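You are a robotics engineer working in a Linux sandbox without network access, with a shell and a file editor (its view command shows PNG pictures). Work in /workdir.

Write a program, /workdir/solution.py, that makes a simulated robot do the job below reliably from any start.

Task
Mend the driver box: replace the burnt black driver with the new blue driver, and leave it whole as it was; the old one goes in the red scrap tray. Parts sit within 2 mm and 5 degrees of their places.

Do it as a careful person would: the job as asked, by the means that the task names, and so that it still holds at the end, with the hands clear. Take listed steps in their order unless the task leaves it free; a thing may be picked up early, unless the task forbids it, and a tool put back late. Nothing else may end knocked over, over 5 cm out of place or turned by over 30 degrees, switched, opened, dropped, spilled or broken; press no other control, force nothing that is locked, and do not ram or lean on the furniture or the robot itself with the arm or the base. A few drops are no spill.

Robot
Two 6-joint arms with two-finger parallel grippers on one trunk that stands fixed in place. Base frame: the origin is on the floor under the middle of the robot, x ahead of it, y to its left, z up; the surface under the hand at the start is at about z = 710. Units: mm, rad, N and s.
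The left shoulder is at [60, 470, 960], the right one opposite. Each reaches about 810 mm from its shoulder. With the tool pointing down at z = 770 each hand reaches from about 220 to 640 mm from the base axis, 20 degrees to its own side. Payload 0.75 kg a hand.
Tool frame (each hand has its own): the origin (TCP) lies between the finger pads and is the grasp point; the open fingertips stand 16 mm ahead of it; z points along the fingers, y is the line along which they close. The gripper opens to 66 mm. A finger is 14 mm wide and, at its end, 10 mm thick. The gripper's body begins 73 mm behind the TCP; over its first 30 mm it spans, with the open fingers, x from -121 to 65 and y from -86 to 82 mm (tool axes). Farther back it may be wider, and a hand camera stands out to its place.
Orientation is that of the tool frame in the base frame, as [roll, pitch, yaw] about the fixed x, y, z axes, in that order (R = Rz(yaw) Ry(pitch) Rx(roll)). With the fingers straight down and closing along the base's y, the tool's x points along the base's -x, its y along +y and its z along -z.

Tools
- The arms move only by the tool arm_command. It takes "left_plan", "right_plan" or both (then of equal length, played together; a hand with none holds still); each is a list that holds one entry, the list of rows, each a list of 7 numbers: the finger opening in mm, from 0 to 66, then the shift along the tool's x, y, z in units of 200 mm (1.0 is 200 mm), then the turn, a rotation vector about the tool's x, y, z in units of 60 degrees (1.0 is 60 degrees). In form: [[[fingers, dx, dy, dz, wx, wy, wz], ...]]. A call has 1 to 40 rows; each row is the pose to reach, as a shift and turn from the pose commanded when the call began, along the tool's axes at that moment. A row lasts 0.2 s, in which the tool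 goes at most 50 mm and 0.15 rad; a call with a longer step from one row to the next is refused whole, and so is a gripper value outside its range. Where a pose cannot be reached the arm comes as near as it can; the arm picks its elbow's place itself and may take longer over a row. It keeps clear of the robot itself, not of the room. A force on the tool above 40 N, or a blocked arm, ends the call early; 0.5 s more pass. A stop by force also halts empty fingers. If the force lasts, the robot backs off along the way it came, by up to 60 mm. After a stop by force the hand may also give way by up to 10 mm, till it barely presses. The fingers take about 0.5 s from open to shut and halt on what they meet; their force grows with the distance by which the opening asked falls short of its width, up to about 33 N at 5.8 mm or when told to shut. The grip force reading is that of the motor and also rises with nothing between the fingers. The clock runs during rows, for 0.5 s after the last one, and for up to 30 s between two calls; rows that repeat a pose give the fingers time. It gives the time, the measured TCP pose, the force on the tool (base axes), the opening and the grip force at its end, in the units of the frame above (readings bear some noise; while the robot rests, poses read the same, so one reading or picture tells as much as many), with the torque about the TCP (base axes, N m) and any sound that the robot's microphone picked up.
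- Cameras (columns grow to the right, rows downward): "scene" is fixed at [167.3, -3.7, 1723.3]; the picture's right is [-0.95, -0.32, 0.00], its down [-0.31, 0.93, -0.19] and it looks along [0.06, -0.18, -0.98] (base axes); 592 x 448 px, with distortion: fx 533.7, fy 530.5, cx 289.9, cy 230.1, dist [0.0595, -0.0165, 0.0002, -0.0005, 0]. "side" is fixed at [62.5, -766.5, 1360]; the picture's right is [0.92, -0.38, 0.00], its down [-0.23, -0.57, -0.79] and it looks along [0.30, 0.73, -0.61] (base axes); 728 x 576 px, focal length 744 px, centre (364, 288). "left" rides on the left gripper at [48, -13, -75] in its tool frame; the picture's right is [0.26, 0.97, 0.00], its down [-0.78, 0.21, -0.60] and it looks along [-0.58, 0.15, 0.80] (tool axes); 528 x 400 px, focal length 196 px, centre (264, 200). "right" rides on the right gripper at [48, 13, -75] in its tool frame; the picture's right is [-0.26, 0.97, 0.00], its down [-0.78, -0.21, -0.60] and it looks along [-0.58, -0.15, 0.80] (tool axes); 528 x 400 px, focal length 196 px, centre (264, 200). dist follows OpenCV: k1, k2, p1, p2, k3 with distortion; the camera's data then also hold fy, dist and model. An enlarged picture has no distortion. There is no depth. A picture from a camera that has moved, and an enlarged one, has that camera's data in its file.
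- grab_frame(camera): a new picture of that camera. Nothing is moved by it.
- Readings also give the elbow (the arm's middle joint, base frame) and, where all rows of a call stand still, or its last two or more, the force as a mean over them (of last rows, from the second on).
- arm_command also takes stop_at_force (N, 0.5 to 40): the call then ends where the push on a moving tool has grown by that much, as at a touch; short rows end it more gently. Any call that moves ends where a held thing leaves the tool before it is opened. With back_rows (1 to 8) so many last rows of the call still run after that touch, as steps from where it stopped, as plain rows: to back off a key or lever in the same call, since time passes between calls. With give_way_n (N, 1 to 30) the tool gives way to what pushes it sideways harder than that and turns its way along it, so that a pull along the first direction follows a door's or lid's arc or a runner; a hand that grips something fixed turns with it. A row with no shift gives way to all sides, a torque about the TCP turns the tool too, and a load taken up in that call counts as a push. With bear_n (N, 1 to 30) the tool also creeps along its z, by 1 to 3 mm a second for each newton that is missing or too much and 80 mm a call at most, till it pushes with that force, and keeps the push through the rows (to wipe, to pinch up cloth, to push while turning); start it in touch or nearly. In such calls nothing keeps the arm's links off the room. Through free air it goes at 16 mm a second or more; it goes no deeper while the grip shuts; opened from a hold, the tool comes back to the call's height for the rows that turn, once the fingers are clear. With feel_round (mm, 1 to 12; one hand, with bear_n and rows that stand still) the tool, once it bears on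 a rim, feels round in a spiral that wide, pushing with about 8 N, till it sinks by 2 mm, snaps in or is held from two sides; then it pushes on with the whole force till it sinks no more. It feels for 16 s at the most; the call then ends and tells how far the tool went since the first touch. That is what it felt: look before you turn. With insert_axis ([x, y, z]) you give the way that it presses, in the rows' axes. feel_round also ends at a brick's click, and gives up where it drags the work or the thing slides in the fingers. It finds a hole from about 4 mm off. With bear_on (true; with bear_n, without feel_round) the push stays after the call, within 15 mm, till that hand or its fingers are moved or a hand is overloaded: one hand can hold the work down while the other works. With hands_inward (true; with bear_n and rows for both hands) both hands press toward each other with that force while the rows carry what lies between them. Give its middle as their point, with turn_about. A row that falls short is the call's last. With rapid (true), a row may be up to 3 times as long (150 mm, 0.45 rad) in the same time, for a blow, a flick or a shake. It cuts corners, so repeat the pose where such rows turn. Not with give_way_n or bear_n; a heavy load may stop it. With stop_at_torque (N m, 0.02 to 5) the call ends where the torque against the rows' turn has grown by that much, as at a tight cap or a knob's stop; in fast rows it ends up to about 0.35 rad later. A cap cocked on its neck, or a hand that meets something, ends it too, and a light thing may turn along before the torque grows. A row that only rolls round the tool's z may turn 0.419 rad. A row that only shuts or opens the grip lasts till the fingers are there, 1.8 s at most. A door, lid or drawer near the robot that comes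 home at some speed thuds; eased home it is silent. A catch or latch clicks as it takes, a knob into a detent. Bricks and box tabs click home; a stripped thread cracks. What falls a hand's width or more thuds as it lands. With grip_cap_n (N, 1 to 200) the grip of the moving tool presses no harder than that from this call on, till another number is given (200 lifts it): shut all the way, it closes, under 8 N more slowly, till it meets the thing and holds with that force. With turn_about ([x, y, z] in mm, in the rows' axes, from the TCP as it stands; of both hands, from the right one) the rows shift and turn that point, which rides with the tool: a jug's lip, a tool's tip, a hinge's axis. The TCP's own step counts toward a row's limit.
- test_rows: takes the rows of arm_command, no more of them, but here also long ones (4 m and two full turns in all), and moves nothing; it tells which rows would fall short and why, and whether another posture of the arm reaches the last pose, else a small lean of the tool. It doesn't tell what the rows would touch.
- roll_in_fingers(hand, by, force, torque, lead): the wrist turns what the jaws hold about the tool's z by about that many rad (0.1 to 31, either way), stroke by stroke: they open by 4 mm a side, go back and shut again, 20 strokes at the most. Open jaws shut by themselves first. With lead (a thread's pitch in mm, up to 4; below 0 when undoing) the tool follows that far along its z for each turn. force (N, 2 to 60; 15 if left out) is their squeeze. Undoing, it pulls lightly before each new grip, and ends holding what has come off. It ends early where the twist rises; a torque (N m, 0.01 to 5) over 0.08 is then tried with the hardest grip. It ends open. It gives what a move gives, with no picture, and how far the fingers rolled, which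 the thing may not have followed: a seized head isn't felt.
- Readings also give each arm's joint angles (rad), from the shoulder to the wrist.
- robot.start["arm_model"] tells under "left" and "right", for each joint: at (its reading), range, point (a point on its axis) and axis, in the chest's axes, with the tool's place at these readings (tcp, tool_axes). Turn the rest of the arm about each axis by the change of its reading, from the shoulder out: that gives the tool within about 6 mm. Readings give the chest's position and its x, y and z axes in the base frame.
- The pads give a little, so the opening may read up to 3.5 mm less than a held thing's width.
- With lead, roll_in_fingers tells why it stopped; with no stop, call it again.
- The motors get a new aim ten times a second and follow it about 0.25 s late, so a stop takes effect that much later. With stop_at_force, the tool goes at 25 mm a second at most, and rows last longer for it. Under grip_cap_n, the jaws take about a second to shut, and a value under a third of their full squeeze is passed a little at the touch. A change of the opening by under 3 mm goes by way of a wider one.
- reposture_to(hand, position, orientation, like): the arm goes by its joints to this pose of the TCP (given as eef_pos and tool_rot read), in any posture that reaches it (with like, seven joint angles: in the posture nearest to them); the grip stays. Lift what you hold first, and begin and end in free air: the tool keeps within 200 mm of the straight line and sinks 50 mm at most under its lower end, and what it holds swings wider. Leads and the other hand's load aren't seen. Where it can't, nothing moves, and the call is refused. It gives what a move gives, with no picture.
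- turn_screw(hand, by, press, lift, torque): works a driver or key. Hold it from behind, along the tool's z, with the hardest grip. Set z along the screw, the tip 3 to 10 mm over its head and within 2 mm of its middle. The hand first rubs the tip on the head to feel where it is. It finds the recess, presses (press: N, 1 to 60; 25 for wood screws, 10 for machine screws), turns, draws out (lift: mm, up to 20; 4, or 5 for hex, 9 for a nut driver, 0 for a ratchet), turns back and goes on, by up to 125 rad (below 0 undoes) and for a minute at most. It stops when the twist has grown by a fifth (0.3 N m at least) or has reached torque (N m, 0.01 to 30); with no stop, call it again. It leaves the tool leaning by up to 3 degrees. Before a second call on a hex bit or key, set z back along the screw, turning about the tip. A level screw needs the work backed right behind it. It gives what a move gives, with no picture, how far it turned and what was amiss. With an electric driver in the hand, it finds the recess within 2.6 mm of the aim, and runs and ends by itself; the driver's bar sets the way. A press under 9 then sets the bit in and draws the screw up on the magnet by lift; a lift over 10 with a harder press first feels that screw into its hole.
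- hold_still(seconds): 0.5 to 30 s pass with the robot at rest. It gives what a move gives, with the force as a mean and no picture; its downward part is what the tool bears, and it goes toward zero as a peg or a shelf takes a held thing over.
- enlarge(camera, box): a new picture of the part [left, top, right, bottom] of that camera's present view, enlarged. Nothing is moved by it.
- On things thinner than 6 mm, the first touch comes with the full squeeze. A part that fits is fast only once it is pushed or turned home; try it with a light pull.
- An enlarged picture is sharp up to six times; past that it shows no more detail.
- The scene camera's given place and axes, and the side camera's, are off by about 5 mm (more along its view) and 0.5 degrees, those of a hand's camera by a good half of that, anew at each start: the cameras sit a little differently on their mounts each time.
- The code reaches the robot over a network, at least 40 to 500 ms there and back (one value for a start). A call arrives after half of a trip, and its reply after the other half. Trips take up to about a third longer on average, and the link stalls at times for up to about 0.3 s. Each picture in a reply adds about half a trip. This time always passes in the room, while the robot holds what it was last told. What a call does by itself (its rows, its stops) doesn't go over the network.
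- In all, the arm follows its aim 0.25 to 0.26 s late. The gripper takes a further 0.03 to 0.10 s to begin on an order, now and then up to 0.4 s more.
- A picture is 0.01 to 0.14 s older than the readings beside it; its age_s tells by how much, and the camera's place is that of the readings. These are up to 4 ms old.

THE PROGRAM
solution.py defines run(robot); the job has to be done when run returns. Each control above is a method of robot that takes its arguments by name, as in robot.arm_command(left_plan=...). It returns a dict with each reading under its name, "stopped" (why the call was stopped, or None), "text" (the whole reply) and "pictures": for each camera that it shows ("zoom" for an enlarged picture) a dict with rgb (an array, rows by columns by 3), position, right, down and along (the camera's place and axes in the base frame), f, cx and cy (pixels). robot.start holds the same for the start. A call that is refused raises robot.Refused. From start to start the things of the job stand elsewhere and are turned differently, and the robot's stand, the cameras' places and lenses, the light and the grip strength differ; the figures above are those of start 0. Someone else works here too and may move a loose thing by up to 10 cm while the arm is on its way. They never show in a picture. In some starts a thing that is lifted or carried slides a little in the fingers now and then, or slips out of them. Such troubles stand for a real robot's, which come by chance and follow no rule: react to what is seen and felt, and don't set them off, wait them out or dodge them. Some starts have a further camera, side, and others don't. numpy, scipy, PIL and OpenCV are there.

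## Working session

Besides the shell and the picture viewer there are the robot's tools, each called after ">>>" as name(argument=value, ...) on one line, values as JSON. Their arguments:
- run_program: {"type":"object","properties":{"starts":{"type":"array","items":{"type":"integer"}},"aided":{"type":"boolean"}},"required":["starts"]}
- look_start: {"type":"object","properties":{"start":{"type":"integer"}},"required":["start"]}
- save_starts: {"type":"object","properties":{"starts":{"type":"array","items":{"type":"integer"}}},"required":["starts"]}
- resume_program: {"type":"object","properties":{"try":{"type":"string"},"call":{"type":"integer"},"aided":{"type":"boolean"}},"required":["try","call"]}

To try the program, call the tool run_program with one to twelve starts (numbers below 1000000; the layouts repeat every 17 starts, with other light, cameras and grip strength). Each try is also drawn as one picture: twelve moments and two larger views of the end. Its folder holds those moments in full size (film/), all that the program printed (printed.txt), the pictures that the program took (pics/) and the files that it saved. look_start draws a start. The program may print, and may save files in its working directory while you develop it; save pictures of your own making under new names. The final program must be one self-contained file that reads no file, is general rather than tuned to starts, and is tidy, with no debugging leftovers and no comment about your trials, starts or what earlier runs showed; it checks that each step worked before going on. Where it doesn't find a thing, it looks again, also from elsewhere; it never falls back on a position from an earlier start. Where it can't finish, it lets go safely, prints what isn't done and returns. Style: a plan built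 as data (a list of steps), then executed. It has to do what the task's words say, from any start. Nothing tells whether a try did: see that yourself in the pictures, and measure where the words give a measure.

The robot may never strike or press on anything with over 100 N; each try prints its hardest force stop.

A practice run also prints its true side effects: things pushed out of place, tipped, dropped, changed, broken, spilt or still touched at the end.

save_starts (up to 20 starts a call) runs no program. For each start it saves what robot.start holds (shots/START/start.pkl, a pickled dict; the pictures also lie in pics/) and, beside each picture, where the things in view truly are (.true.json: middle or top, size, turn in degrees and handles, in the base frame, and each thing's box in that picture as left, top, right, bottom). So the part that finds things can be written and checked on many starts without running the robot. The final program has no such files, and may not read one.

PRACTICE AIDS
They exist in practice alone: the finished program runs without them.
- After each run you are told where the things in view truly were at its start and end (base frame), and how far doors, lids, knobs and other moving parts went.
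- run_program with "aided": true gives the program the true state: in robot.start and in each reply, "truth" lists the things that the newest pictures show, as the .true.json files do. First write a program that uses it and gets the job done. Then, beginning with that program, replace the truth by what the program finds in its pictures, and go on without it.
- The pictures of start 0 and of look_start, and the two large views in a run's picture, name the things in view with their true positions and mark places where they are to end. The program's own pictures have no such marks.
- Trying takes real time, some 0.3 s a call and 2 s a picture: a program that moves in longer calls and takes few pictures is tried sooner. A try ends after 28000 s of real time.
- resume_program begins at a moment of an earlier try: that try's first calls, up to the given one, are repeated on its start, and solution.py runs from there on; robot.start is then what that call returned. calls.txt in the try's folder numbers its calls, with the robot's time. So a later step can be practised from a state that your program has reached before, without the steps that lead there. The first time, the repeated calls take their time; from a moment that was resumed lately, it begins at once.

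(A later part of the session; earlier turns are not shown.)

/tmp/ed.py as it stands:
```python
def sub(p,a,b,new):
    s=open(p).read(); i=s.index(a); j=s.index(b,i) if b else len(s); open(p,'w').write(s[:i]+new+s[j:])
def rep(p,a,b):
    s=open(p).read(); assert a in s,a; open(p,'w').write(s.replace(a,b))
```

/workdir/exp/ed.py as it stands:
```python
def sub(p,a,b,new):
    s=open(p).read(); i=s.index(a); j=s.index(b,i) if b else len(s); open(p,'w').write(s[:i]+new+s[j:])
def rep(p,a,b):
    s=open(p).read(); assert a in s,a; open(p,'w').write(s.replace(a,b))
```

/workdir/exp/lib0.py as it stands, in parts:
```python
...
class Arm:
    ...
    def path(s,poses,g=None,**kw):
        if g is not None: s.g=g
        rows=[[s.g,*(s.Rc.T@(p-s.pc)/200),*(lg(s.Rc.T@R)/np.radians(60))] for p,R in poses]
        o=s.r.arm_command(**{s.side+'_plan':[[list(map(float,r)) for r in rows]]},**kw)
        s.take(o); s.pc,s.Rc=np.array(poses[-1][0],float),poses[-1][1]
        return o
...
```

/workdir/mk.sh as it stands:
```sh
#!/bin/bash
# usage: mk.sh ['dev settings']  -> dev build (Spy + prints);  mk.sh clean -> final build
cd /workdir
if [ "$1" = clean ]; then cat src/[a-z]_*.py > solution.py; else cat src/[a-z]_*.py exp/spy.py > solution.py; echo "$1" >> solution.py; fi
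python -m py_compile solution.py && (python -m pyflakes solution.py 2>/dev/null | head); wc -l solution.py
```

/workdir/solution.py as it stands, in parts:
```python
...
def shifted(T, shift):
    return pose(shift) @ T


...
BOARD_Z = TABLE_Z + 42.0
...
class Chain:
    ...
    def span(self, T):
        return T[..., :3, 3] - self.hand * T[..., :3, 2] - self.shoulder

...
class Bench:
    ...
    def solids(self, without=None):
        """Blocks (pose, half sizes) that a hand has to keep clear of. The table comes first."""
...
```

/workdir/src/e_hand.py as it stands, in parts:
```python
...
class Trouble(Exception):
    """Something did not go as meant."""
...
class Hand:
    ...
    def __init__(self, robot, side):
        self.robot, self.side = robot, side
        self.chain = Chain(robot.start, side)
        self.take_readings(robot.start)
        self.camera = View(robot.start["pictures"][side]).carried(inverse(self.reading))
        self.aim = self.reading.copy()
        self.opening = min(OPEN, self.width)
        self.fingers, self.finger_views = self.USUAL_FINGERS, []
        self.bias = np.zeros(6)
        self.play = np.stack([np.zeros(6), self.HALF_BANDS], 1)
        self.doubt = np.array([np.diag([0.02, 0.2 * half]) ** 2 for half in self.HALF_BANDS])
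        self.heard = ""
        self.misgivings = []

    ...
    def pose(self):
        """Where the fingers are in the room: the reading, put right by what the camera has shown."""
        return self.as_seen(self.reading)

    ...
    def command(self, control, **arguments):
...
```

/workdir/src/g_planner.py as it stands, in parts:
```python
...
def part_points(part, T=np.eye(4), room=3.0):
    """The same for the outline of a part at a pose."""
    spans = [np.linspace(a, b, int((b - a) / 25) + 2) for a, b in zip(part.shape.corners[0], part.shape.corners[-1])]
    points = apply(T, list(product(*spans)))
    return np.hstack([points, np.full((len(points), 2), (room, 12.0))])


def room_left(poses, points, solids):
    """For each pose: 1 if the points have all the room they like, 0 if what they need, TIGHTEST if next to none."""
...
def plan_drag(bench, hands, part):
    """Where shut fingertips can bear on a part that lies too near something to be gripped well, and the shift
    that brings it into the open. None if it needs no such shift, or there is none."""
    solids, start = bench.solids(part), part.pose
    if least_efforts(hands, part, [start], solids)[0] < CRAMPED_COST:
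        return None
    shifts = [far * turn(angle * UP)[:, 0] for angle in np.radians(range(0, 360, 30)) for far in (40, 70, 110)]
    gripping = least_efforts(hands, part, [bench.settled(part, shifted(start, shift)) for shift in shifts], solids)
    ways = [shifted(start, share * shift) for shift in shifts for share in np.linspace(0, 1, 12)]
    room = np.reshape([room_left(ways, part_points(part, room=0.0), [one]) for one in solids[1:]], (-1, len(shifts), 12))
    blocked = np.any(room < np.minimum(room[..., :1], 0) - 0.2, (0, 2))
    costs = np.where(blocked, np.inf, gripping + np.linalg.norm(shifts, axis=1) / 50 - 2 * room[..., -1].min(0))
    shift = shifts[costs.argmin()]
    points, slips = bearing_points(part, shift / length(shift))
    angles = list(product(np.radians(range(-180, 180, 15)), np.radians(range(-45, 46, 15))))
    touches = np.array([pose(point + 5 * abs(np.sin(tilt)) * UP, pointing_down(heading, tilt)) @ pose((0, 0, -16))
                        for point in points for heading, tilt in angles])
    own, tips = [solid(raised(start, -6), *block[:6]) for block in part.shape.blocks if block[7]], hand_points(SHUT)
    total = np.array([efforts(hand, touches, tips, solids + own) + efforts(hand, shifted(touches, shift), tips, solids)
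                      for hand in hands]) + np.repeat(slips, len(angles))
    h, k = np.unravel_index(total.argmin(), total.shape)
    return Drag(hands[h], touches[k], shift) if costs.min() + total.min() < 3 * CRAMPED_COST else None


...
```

```bash
cd /workdir && cat src/a_geometry.py src/b_vision.py
```

```text
from collections import namedtuple
from copy import copy
from functools import lru_cache
from itertools import product

import cv2
import numpy as np
from scipy.spatial import ConvexHull
from scipy.spatial.transform import Rotation

# ---------------------------------------------------------------- poses (4 x 4 matrices, mm)

UP = np.array([0.0, 0.0, 1.0])


def turn(vector):
    return Rotation.from_rotvec(vector).as_matrix()


def turn_vector(matrix):
    return Rotation.from_matrix(matrix[:3, :3]).as_rotvec()


def pose(position=(0, 0, 0), rotation=None):
    T = np.eye(4)
    T[:3, 3] = position
    if rotation is not None:
        T[:3, :3] = rotation
    return T


def flat_pose(x, y, z, yaw=0.0):
    return pose((x, y, z), turn((0, 0, yaw)))


def inverse(T):
    return pose(-T[:3, :3].T @ T[:3, 3], T[:3, :3].T)


def apply(T, points):
    return np.asarray(points, float) @ T[:3, :3].T + T[:3, 3]


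def shifted(T, shift):
    return pose(shift) @ T


def raised(T, height):
    return shifted(T, (0, 0, height))


def nudged(T, twist, about=None):
    """T shifted by twist[:3] and turned by twist[3:] (base axes) about a point, by default its origin."""
    about = T[:3, 3] if about is None else about
    R = turn(twist[3:])
    return pose(about + twist[:3] - R @ about, R) @ T


def twist_between(A, B, point=(0, 0, 0)):
    """The shift of a point of A's frame, and the turn, that take A to B (base axes)."""
    return np.r_[apply(B, point) - apply(A, point), turn_vector(B[:3, :3] @ A[:3, :3].T)]


def between(A, B, reach, angle):
    """Evenly spaced poses after A up to B, no farther apart than reach (mm) and angle (rad)."""
    twist = twist_between(A, B)
    count = max(1, int(np.ceil(max(length(twist[:3]) / reach, length(twist[3:]) / angle))))
    return [nudged(A, twist * (k + 1) / count) for k in range(count)]


def apart(poses, T):
    """Roughly how far things of a hand's size at some poses are from one at another."""
    return (np.abs(poses - T)[:, :3] @ (60, 60, 60, 1)).max(1)


def yaw_of(T):
    return np.arctan2(T[1, 0], T[0, 0])


def on_level(T, z):
    return flat_pose(*T[:2, 3], z, yaw_of(T))


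def length(vector):
    return float(np.linalg.norm(vector))


def likeliest(rated, count):
    """The best few of some pairs (rating, thing), without their ratings."""
    return [thing for _, thing in sorted(rated, key=lambda entry: -entry[0])[:count]]


# ---------------------------------------------------------------- pictures and the fitting of shapes

NOTHING, YELLOW, BLUE, RED, GREEN, WHITE, SHADE, DARK, METAL, HOLE, SCREEN, BUSY = range(12)


def ramp(value, low, high):
    return np.clip((value - low) / (high - low), 0.0, 1.0)


def colour_shares(rgb):
    """How yellow, blue, red and green each pixel is (0 to 1), indexed by material in the last axis."""
    r, g, b = np.moveaxis(rgb, -1, 0)
    top = np.maximum(np.maximum(r, g), b) + 12.0
    shares = np.zeros(rgb.shape[:-1] + (GREEN + 1,), np.float32)
    shares[..., YELLOW] = ramp((np.minimum(r, g) - b) / top, 0.12, 0.45) * ramp((r - g) / top, -0.25, -0.08)
    shares[..., BLUE] = ramp((b - r) / top, 0.15, 0.40) * ramp((b - g) / top, 0.02, 0.15)
    shares[..., RED] = ramp((r - g) / top, 0.20, 0.42) * ramp((g - b) / top, 0.35, 0.18)
    shares[..., GREEN] = ramp((g - r) / top, 0.06, 0.25) * ramp((g - b) / top, 0.0, 0.10)
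    return shares


class View:
    """A picture with its camera."""

    def __init__(self, picture):
        self.rgb = picture["rgb"].astype(np.float32)
        self.size = np.array(self.rgb.shape[1::-1], float)
        self.eye = np.array(picture["position"], float)
        left, _, right = np.linalg.svd(np.array([picture[k] for k in ("right", "down", "along")], float))
        self.axes = left @ right
        self.focal = np.array([picture["f"], picture.get("fy", picture["f"])], float)
        self.centre = np.array([picture["cx"], picture["cy"]], float)
        self.radial = np.array(picture.get("dist", np.zeros(5)), float)[[0, 1, 4]]
        self.blurred = {}
        self.screens = []
        self.earlier = None

    @property
    def frame(self):
        return pose(self.eye, self.axes.T)

    def carried(self, T):
        """The same picture with its camera moved by T."""
        view = copy(self)
        view.eye, view.axes = apply(T, self.eye), self.axes @ T[:3, :3].T
        view.screens = [(shape, T @ place) for shape, place in self.screens]
        return view

    def tint(self, colour):
        """How much (0 to 1) of a colour each pixel has.

        DARK stands for grey that is darker than its surroundings, BUSY for whatever is neither plain nor the
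        same as in an earlier picture.
        """
        light = cv2.GaussianBlur(self.rgb.max(-1), (0, 0), 0.7) + 4.0
        if colour == BUSY:
            spread = cv2.morphologyEx(np.log(light + 8), cv2.MORPH_GRADIENT, np.ones((5, 5)))
            if self.earlier is not None:
                change = cv2.GaussianBlur(np.log((self.rgb + 12) / (self.earlier + 12)), (0, 0), 1.0)
                spread = np.minimum(spread, 2 * cv2.dilate(np.abs(change).max(-1), np.ones((5, 5))) - 0.04)
            return ramp(spread, 0.07, 0.3)
        shares = colour_shares(self.rgb)
        if colour != DARK:
            return shares[..., colour]
        light *= 1 + 0.6 * shares[..., GREEN]
        depth = (TABLE_Z - self.eye[2]) / min(self.rays(self.size / 2)[2], -0.3)
        scale = np.clip(0.5 * depth / self.focal[0], 0.04, 1)
        coarse = cv2.resize(np.minimum(light, 255), None, fx=scale, fy=scale, interpolation=cv2.INTER_AREA)
        around = cv2.resize(cv2.medianBlur(coarse.astype(np.uint8), 31), light.shape[::-1])
        return ramp(light / around, 0.68, 0.48) * (1 - shares.max(-1))

    def unhidden(self, bodies=(), above=-np.inf, colours=()):
        """1 for each pixel that shows neither the camera's own fingers nor what the bodies have above a height or
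        in one of the colours."""
        columns, rows = np.meshgrid(*(np.arange(2.0, n, 4.0) for n in self.size))
        rays = self.rays(np.stack([columns.ravel(), rows.ravel()], 1))
        free = np.ones(len(rays), np.float32)
        for group, lowest in ((self.screens, -np.inf), (list(bodies), above)):
            if group:
                depth, material, _ = cast_all(group, self.eye, rays)
                high = self.eye[2] + np.minimum(depth, 1e5) * rays[:, 2] > lowest
                free[np.isfinite(depth) & (high | np.isin(material, colours))] = 0
        return cv2.resize(free.reshape(rows.shape), self.rgb.shape[1::-1], interpolation=cv2.INTER_LINEAR).round()

    def stretch(self, xy):
        r2 = (xy ** 2).sum(-1, keepdims=True)
        return 1 + r2 * (self.radial[0] + r2 * (self.radial[1] + r2 * self.radial[2]))

    def project(self, points):
        local = (np.asarray(points, float) - self.eye) @ self.axes.T
        depth = np.maximum(local[..., 2], 1e-3)
        xy = np.clip(local[..., :2] / depth[..., None], -8, 8)
        return xy * self.stretch(np.clip(xy, -0.9, 0.9)) * self.focal + self.centre, depth

    def rays(self, pixels):
        """Directions whose multiples by a depth lead from the eye to what the pixels show."""
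        xy = seen = (np.asarray(pixels, float) - self.centre) / self.focal
        for _ in range(4 if self.radial.any() else 0):
            xy = seen / self.stretch(xy)
        return xy @ self.axes[:2] + self.axes[2]

    def on_plane(self, pixel, point, normal):
        ray = self.rays(pixel)
        return self.eye + ray * ((point - self.eye) @ normal) / (ray @ normal)

    def inside(self, pixels, margin=0.0):
        return np.all((pixels >= margin) & (pixels <= self.size - margin), -1)

    def sample(self, pixels, blur=0.0):
        blur = round(2 * blur) / 2
        if blur not in self.blurred:
            self.blurred[blur] = cv2.GaussianBlur(self.rgb, (0, 0), blur) if blur else self.rgb
        return sample_image(self.blurred[blur], pixels)


def sample_image(image, pixels):
    grid = (pixels.reshape(-1, 2) - 0.5).astype(np.float32)
    padded = np.zeros((-(-len(grid) // 512) * 512, 2), np.float32)
    padded[:len(grid)] = grid
    values = cv2.remap(image, padded.reshape(-1, 512, 2), None, cv2.INTER_LINEAR, borderMode=cv2.BORDER_REPLICATE)
    return values.reshape(len(padded), -1)[:len(grid)].reshape(pixels.shape[:-1] + image.shape[2:])


class Shape:
    """Blocks (x0, x1, y0, y1, z0, z1, material, traced) and convex hulls (corners, material, traced edges).

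    Points along the traced edges are looked for in pictures; the rest only hides what lies behind it.
    """

    def __init__(self, blocks=(), hulls=(), spacing=1.0):
        self.blocks = list(blocks)
        table = np.array([b[:7] for b in self.blocks], float).reshape(-1, 7)
        self.low, self.high = table[:, 0:6:2], table[:, 1:6:2]
        self.materials = table[:, 6].astype(int)
        self.hulls = [(np.unique(ConvexHull(c).equations.round(6), axis=0), m) for c, m, _ in hulls]
        lines = [line for b in self.blocks if b[7] for line in block_edges(b)]
        lines += [(c[i], c[j]) for c, _, edges in hulls for i, j in edges]
        corners = np.vstack([self.low, self.high] + [c for c, _, _ in hulls])
        self.corners = np.array(list(product(*zip(corners.min(0), corners.max(0)))))
        self.middle = self.corners.mean(0)
        self.lines = np.array(lines, float).reshape(-1, 2, 3)
        spans = self.lines[:, 1] - self.lines[:, 0]
        counts = np.maximum(1, np.round(np.linalg.norm(spans, axis=1) / spacing)).astype(int)
        self.line_of = np.repeat(np.arange(len(counts)), counts)
        self.place_on_line = np.arange(counts.sum()) - np.repeat(np.cumsum(counts) - counts, counts)
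        self.share = (self.place_on_line + 0.5) / counts[self.line_of]
        self.points = self.lines[self.line_of, 0] + self.share[:, None] * spans[self.line_of]
        self.steps = (spans / counts[:, None])[self.line_of]

    def cast(self, T, eye, rays):
        """Depth, material and face number of the first surface along each ray."""
        start = apply(inverse(T), eye).astype(np.float32)
        rays = (rays @ T[:3, :3]).astype(np.float32)
        rays[np.abs(rays) < 1e-7] = 1e-7
        each = np.arange(len(rays))
        depth = np.full(len(rays), np.inf)
        material, face = np.zeros(len(rays), int), np.zeros(len(rays), int)
        if self.blocks:
            entries, leave = [], np.inf
            for k in range(3):
                a = (self.low[:, k] - start[k]).astype(np.float32) / rays[:, k, None]
                b = (self.high[:, k] - start[k]).astype(np.float32) / rays[:, k, None]
                entries.append(np.minimum(a, b))
                leave = np.minimum(leave, np.maximum(a, b))
            enter = np.maximum(np.maximum(entries[0], entries[1]), entries[2])
            enter[(enter > leave) | (enter < 0)] = np.inf
            first = enter.argmin(1)
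            depth = enter[each, first].astype(float)
            hit = np.isfinite(depth)
            material = self.materials[first] * hit
            face = (1 + np.argmax([e[each, first] for e in entries], 0)) * hit
        for planes, stuff in self.hulls:
            slope = rays @ planes[:, :3].T
            crossing = -(planes[:, :3] @ start + planes[:, 3]) / np.where(np.abs(slope) < 1e-9, 1e-9, slope)
            entering = np.where(slope < 0, crossing, -np.inf)
            enter = entering.max(1)
            hit = (enter <= np.where(slope >= 0, crossing, np.inf).min(1)) & (enter > 0) & (enter < depth)
            depth[hit], material[hit], face[hit] = enter[hit], stuff, 4 + entering.argmax(1)[hit]
        return depth, material, face


def block_edges(block):
    spans = [block[0:2], block[2:4], block[4:6]]
    if spans[2][1] - spans[2][0] < 0.2:
        spans[2] = spans[2][1:]
    for axis in range(3):
        if len(spans[axis]) == 2:
            for rest in product(*(spans[k] for k in range(3) if k != axis)):
                yield [rest[:axis] + (end,) + rest[axis:] for end in spans[axis]]


def cast_all(bodies, eye, rays):
    depth, material, face = bodies[0][0].cast(bodies[0][1], eye, rays)
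    for shape, T in bodies[1:]:
        d, m, f = shape.cast(T, eye, rays)
        nearer = d < depth
        depth[nearer], material[nearer], face[nearer] = d[nearer], m[nearer], f[nearer]
    return depth, material, face


Edges = namedtuple("Edges", "view index normals behind ahead")
Match = namedtuple("Match", "view index normals pixels weights expected")
Fit = namedtuple("Fit", "pose share count")


def visible_edges(shape, T, view, others, creases=True):
    """The shape's edge points that the view shows clearly, with the materials on their two sides.

    Creases, the edges within one material, are easily mistaken for one another from afar. A driver's red board
    is thin and counts as one face.
    """
    points = apply(T, shape.points)
    pixels, depth = view.project(points)
    along = view.project(points + 0.1 * shape.steps @ T[:3, :3].T)[0] - pixels
    pitch = 10 * np.linalg.norm(along, axis=1) + 1e-6
    every = np.ceil(4.0 / pitch).astype(int)
    index = np.flatnonzero(view.inside(pixels, 4) & (depth > 15) & (shape.place_on_line % every == every // 2))
    pixels, depth = pixels[index], depth[index]
    normals = along[index, ::-1] * (-10, 10) / pitch[index, None]
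    probes = pixels + np.array([-1.8, -0.3, 0.3, 1.8])[:, None, None] * normals
    hits = cast_all([(shape, T)] + view.screens + list(others), view.eye, view.rays(probes.reshape(-1, 2)))
    far, material, face = (h.reshape(4, -1) for h in hits)
    far = np.minimum(far, 1e5)
    label = material * 64 + face * (material != RED)
    slack = 0.4 + 2.5 * depth / view.focal[0]
    clear = (label[0] == label[1]) & (label[2] == label[3]) & (label[1] != label[2])
    clear &= np.abs(np.minimum(far[1], far[2]) - depth) < slack
    clear &= (material[1] != SCREEN) & (material[2] != SCREEN)
    clear &= (material[1] != material[2]) | (np.isin(material[1], (BLUE, WHITE)) & creases)
    clear &= np.isin(material[1:3], (NOTHING, METAL)).sum(0) < 2
    return Edges(view, index[clear], normals[clear], material[1][clear], material[2][clear])


BRIGHTNESS = np.array([0, 1, 0, 0, 0, 2, 0, -2, 0, -1, 0])


def brightness_order(behind, ahead):
    """1 where the material ahead is the brighter one, -1 where it is the darker, 0 where it may be either."""
    either = np.isin(behind, (NOTHING, WHITE)) & np.isin(ahead, (NOTHING, WHITE))
    return np.sign(BRIGHTNESS[ahead] - BRIGHTNESS[behind]) * ~(either | (behind == SHADE) | (ahead == SHADE))


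def edge_scores(profiles, behind, ahead):
    """How well each place along a colour profile passes from the one material to the other."""
    shares = colour_shares(profiles)
    light = np.log(np.dstack([profiles.mean(-1), profiles[..., ::2]]) + 12.0)
    rise, red_rise, blue_rise = np.moveaxis(light[:, 4:] - light[:, :-4], -1, 0)
    total, terms = np.zeros(rise.shape), np.zeros(len(rise))
    for material, sign in ((behind, -1), (ahead, 1)):
        tinted = (material >= YELLOW) & (material <= GREEN) & (behind != ahead)
        own = shares[np.arange(len(shares)), :, np.where(tinted, material, 0)]
        total += sign * (own[:, 4:] - own[:, :-4])
        terms += tinted
    order = brightness_order(behind, ahead)
    total += np.tanh(2.5 * order[:, None] * rise)
    terms += order != 0
    plain = terms == 0
    change = np.where(behind[:, None] == BLUE, 3 * np.abs(rise), 8 * np.hypot(rise, 2 * (red_rise - blue_rise)))
    total[plain] = 0.6 * np.tanh(change[plain])
    return total / np.maximum(terms, 1)[:, None]


def edge_contrast(shape, T, view, shifts, width, others=()):
    """For each shift of a pose, how far the steps in brightness across the shape's edges stand out from chance."""
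    edges = visible_edges(shape, T, view, others)
    if not len(edges.index):
        return np.zeros(len(shifts))
    pixels, depth = view.project(apply(T, shape.points[edges.index]) + shifts[:, None])
    step = max(1.0, width * view.focal[0] / np.median(depth))
    behind, ahead = (view.sample(pixels + k * step * edges.normals, step / 2).mean(-1) + 12 for k in (-1, 1))
    order, rise = brightness_order(edges.behind, edges.ahead), np.tanh(2 * np.log(ahead / behind))
    return (np.where(order, order * rise, np.abs(rise)) * view.inside(pixels)).sum(1) / np.sqrt(len(order))


def match_edges(shape, T, edges, reach):
    """Look for each edge point across its edge, up to reach (mm) away."""
    view = edges.view
    pixels, depth = view.project(apply(T, shape.points[edges.index]))
    radius = np.maximum(2.5, reach * view.focal[0] / depth)
    step = float(np.clip(np.median(radius) / 10, 0.8, 4.0))
    half = int(min(24, np.ceil(radius.max() / step))) + 2
    offsets = step * np.arange(-half, half + 1)
    line = pixels[:, None] + offsets[:, None] * edges.normals[:, None]
    aside = step * edges.normals[:, None, ::-1] * (1.3, -1.3)
    blur = 0.5 * step if step > 1 else 0.0
    profiles = sum(view.sample(line + k * aside, blur) for k in (-1, 0, 1)) / 3
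    slope = np.linalg.norm(profiles[:, 2:] - profiles[:, :-2], axis=-1)
    peak = (slope[:, 1:-1] >= slope[:, :-2]) & (slope[:, 1:-1] > slope[:, 2:]) & (slope[:, 1:-1] > 3)
    distance = np.abs(offsets[2:-2]) / radius[:, None]
    score = edge_scores(profiles, edges.behind, edges.ahead)
    rated = score * peak * (distance <= 1) * (1 - 0.5 * distance ** 2) * view.inside(line[:, 2:-2], 2)
    each, best = np.arange(len(rated)), rated.argmax(1)
    a, b, c = (slope[each, best + k] for k in range(3))
    found = offsets[best + 2] + step * np.clip(0.5 * (c - a) / np.maximum(2 * b - a - c, 1e-6), -0.5, 0.5)
    good = rated[each, best] > 0.12
    pixels = pixels + found[:, None] * edges.normals
    weights = np.minimum(1.0, 1.5 * score[each, best]) / step ** 2
    return Match(view, edges.index[good], edges.normals[good], pixels[good], weights[good], len(good))


def edge_errors(points, match):
    pixels, depth = match.view.project(points)
    return ((pixels - match.pixels) * match.normals).sum(1), depth


def fit_shape(shape, T, views, reaches, leeway, others=(), prior=None, pivot=None):
    """Move a shape till its edges lie on the pictures' edges.

    reaches: the search distances (mm) of the rounds. leeway: the shift (mm) and the turn about the pivot (rad)
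    by which the pose may differ from the prior one. others: (shape, pose) pairs that may hide it or lie behind it.
    """
    prior = T if prior is None else prior
    centre = shape.middle if pivot is None else apply(inverse(prior), pivot)
    stiffness = np.diag(1.0 / np.asarray(leeway, float) ** 2)
    probe = np.array([0.05] * 3 + [5e-4] * 3)
    agreeing = expected = 0
    for reach in reaches:
        edges = [e for e in (visible_edges(shape, T, v, others, reach <= 1) for v in views) if len(e.index)]
        matches = [match_edges(shape, T, e, reach) for e in edges]
        expected = sum(m.expected for m in matches)
        for scale in (0.6, 0.4, 0.3, 0.25, 0.2):
            about = apply(T, centre)
            moved = [nudged(T, twist, about) for twist in np.diag(probe)]
            normal, pull, agreeing = stiffness.copy(), stiffness @ twist_between(T, prior, centre), 0
            for m in matches:
                local = shape.points[m.index]
                error, depth = edge_errors(apply(T, local), m)
                slopes = np.stack([edge_errors(apply(M, local), m)[0] - error for M in moved], 1) / probe
                per_mm = m.view.focal[0] / depth
                width = np.maximum(0.6, scale * reach * per_mm)
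                weights = m.weights / (1 + (error / width) ** 2) ** 2 / (1 + (0.15 * per_mm) ** 2)
                normal += slopes.T @ (slopes * weights[:, None])
                pull -= slopes.T @ (weights * error)
                agreeing += int((np.abs(error) < np.maximum(0.9, 0.25 * per_mm)).sum())
            T = nudged(T, np.linalg.solve(normal, pull), about)
    return Fit(T, agreeing / max(expected, 1), agreeing)


Pattern = namedtuple("Pattern", "colour points plain")


def pattern(colour, coloured, plain, spacing=12.0):
    """Strokes (strings of points) on a thing that have a colour, and strokes on or by it that lack it."""
    groups = []
    for strokes in (coloured, plain):
        legs = [(a, b) for stroke in strokes for a, b in zip(np.array(stroke, float), np.array(stroke[1:], float))]
        groups.append(np.vstack([np.linspace(a, b, int(length(b - a) / spacing) + 1, False) for a, b in legs]))
    return Pattern(colour, np.vstack(groups), np.repeat((0, 1), [len(group) for group in groups]))


def find_pattern(wanted, view, z, middle, reach, yaws, hidden_by=(), count=1, cell=5.0):
    """The best places (score up to 1, pose) for a pattern that stands at the height z within reach of middle."""
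    margin = int(np.linalg.norm(wanted.points[:, :2], axis=1).max() / cell) + 2
    xs, ys = (m + cell * np.arange(-int(r / cell) - margin, int(r / cell) + margin + 1) for m, r in zip(middle, reach))
    grid = np.stack(np.meshgrid(xs, ys, [0.0], indexing="ij"), -1)[:, :, 0]
    free = view.unhidden(hidden_by, z + wanted.points[:, 2].min())
    layers = np.dstack([view.tint(wanted.colour) * free, free])
    heights, level_of = np.unique(np.round(wanted.points[:, 2] / 7) * 7, return_inverse=True)
    maps = []
    for height in heights:
        pixels, depth = view.project(grid + (0, 0, z + height))
        shown = np.float32(view.inside(pixels) & (depth > 20))[..., None]
        maps.append(cv2.GaussianBlur(sample_image(layers, pixels) * shown, (0, 0), 0.8))
    nx, ny = len(xs) - 2 * margin, len(ys) - 2 * margin
    scores = np.zeros((len(yaws), nx, ny), np.float32)
    for score, yaw in zip(scores, yaws):
        cells = np.round(apply(flat_pose(0, 0, 0, yaw), wanted.points)[:, :2] / cell).astype(int) + margin
        sums = np.zeros((2, nx, ny, 2), np.float32)
        for (i, j), level, plain in zip(cells, level_of, wanted.plain):
            sums[plain] += maps[level][i:i + nx, j:j + ny]
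        tinted, seen = np.moveaxis(sums / np.bincount(wanted.plain)[:, None, None, None], -1, 0)
        score += (tinted[0] / (seen[0] + 0.01) - tinted[1] / (seen[1] + 0.01)) * np.sqrt(seen.min(0))
    found = []
    for _ in range(count):
        k, i, j = np.unravel_index(scores.argmax(), scores.shape)
        found.append((float(scores[k, i, j]), flat_pose(xs[margin + i], ys[margin + j], z, yaws[k])))
        scores[:, max(0, i - margin // 2):i + margin // 2, max(0, j - margin // 2):j + margin // 2] = -1
    return found


def small_spots(view, colours, z, hidden_by=()):
    """Where (at the height z) the view shows a patch as large as a driver in some colours, and how surely.
    The first colour counts most."""
    tint = np.max([view.tint(colour) * (1 if colour == colours[0] else 0.7) for colour in colours], 0)
    grid = np.stack(np.meshgrid(np.arange(150.0, 760, 3), np.arange(-520.0, 520, 3), [z]), -1)[:, :, 0]
    pixels, depth = view.project(grid)
    flat = sample_image(tint * view.unhidden(hidden_by, z + 2, colours), pixels) * (view.inside(pixels) & (depth > 20))
    within = cv2.GaussianBlur(flat, (0, 0), 1.7)
    circle = cv2.circle(np.zeros((17, 17), np.uint8), (8, 8), 8, 1)
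    excess = within - (cv2.dilate(within, circle) + cv2.filter2D(within, -1, circle / circle.sum())) / 2
    peaks = (excess > 0.08) & (excess == cv2.dilate(excess, np.ones((9, 9))))
    return list(zip(np.minimum(1.0, excess[peaks] / 0.6), grid[peaks]))


class Likeness:
    """Compares the colours about a point of a view with those that a shape would show there."""

    SIZE, MARGIN = 64, 14

    def __init__(self, view, point, radius, colours, hidden_by=()):
        middle, depth = view.project(point)
        self.view, self.colours = view, colours
        self.step = radius * view.focal[0] / depth / (self.SIZE / 2 - self.MARGIN)
        steps = self.step * np.arange(self.SIZE)
        pixels = middle + np.stack(np.meshgrid(steps, steps), -1) - steps.mean()
        self.rays = view.rays(pixels[self.MARGIN:-self.MARGIN, self.MARGIN:-self.MARGIN])
        free = view.unhidden(hidden_by, point[2] + 2, colours)
        layers = np.dstack([view.tint(colour) * free for colour in colours] + [free])
        layers = sample_image(cv2.GaussianBlur(layers, (0, 0), max(0.5, 0.3 * self.step)), pixels)
        self.spectra = np.fft.rfft2(np.moveaxis(layers, -1, 0) * view.inside(pixels))

    def rate(self, shape, T, slide=None):
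        """The overlap (0 to 1) of the colours, and the pose. Given the normal of a plane as slide, the shape is
        shifted in that plane to where the overlap is greatest."""
        material = shape.cast(T, self.view.eye, self.rays.reshape(-1, 3))[1].reshape(self.rays.shape[:2])
        masks = [material == colour for colour in self.colours] + [material != SCREEN]
        drawn, seen, span = np.fft.rfft2(masks, (self.SIZE,) * 2).conj(), self.spectra, 2 * self.MARGIN + 1
        sums = np.fft.irfft2([seen[:-1] * drawn[:-1], seen[:-1] * drawn[-1] + seen[-1] * drawn[:-1]])[..., :span, :span]
        common, either = sums[0], sums[1] - sums[0]
        overlap = np.average(common / (either + 3), 0, np.sqrt(either + 1))
        if slide is None:
            return float(overlap[self.MARGIN, self.MARGIN]), T
        shift = (np.array(cv2.minMaxLoc(overlap)[3]) - self.MARGIN) * self.step
        middle = apply(T, shape.middle)
        there = self.view.on_plane(self.view.project(middle)[0] + shift, middle, slide)
        return float(overlap.max()), shifted(T, there - middle)
```

```bash
cd /workdir && python - <<'E'
import sys; sys.path.insert(0,'exp')
from ed import *
rep('src/e_hand.py','''                self.aim = self.reading
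                angles = Rotation.from_matrix(self.aim[:3, :3]).as_euler("xyz")
                self.command(self.robot.reposture_to, hand=self.side, position=self.aim[:3, 3].tolist(),
                             orientation=angles.tolist())
                raise Trouble(f"the {self.side} arm stopped: {stopped}")
''','''                self.renew_aim(overstretched=not reply["stopped"])
                raise Trouble(f"the {self.side} arm stopped: {stopped}")

    def renew_aim(self, overstretched):
        """After a stop the commanded pose isn't known, so give a new one: where the hand is, or, for an
        overstretched arm that is clear of the things, a little nearer to the shoulder."""
        drawn_in = 0.06 * (overstretched and self.pose[2, 3] > BOARD_Z + 70)
        self.aim = shifted(self.reading, -drawn_in * self.chain.span(self.reading))
        self.command(self.robot.reposture_to, hand=self.side, position=self.aim[:3, 3].tolist(),
                     orientation=Rotation.from_matrix(self.aim[:3, :3]).as_euler("xyz").tolist())
''')
rep('src/g_planner.py','''    room = np.reshape([room_left(ways, part_points(part, room=0.0), [one]) for one in solids[1:]], (-1, len(shifts), 12))
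''','''    outline = part_points(part, room=0.0)
    room = np.reshape([room_left(ways, outline, [one]) for one in solids[1:]], (-1, len(shifts), 12))
''')
E
./mk.sh clean; python exp/tidy.py; cp -r src exp/src_045; cp solution.py exp/solution_045.py; grep -n "reposture\|stopped" src/*.py
```

```text
2131 solution.py
unused local find_pattern score
unused local find_pattern score
unused def run
['        print(f"trouble: {trouble}")', '                print(f"done: {words}")', '            print("not done: " + "; ".join(words for words, _ in PLAN[number:]))']
src/e_hand.py:133:            stopped = reply["stopped"] or "out of reach" in reply["text"] and "cannot reach that far"
src/e_hand.py:134:            if stopped:
src/e_hand.py:135:                self.renew_aim(overstretched=not reply["stopped"])
src/e_hand.py:136:                raise Trouble(f"the {self.side} arm stopped: {stopped}")
src/e_hand.py:143:        self.command(self.robot.reposture_to, hand=self.side, position=self.aim[:3, 3].tolist(),
```

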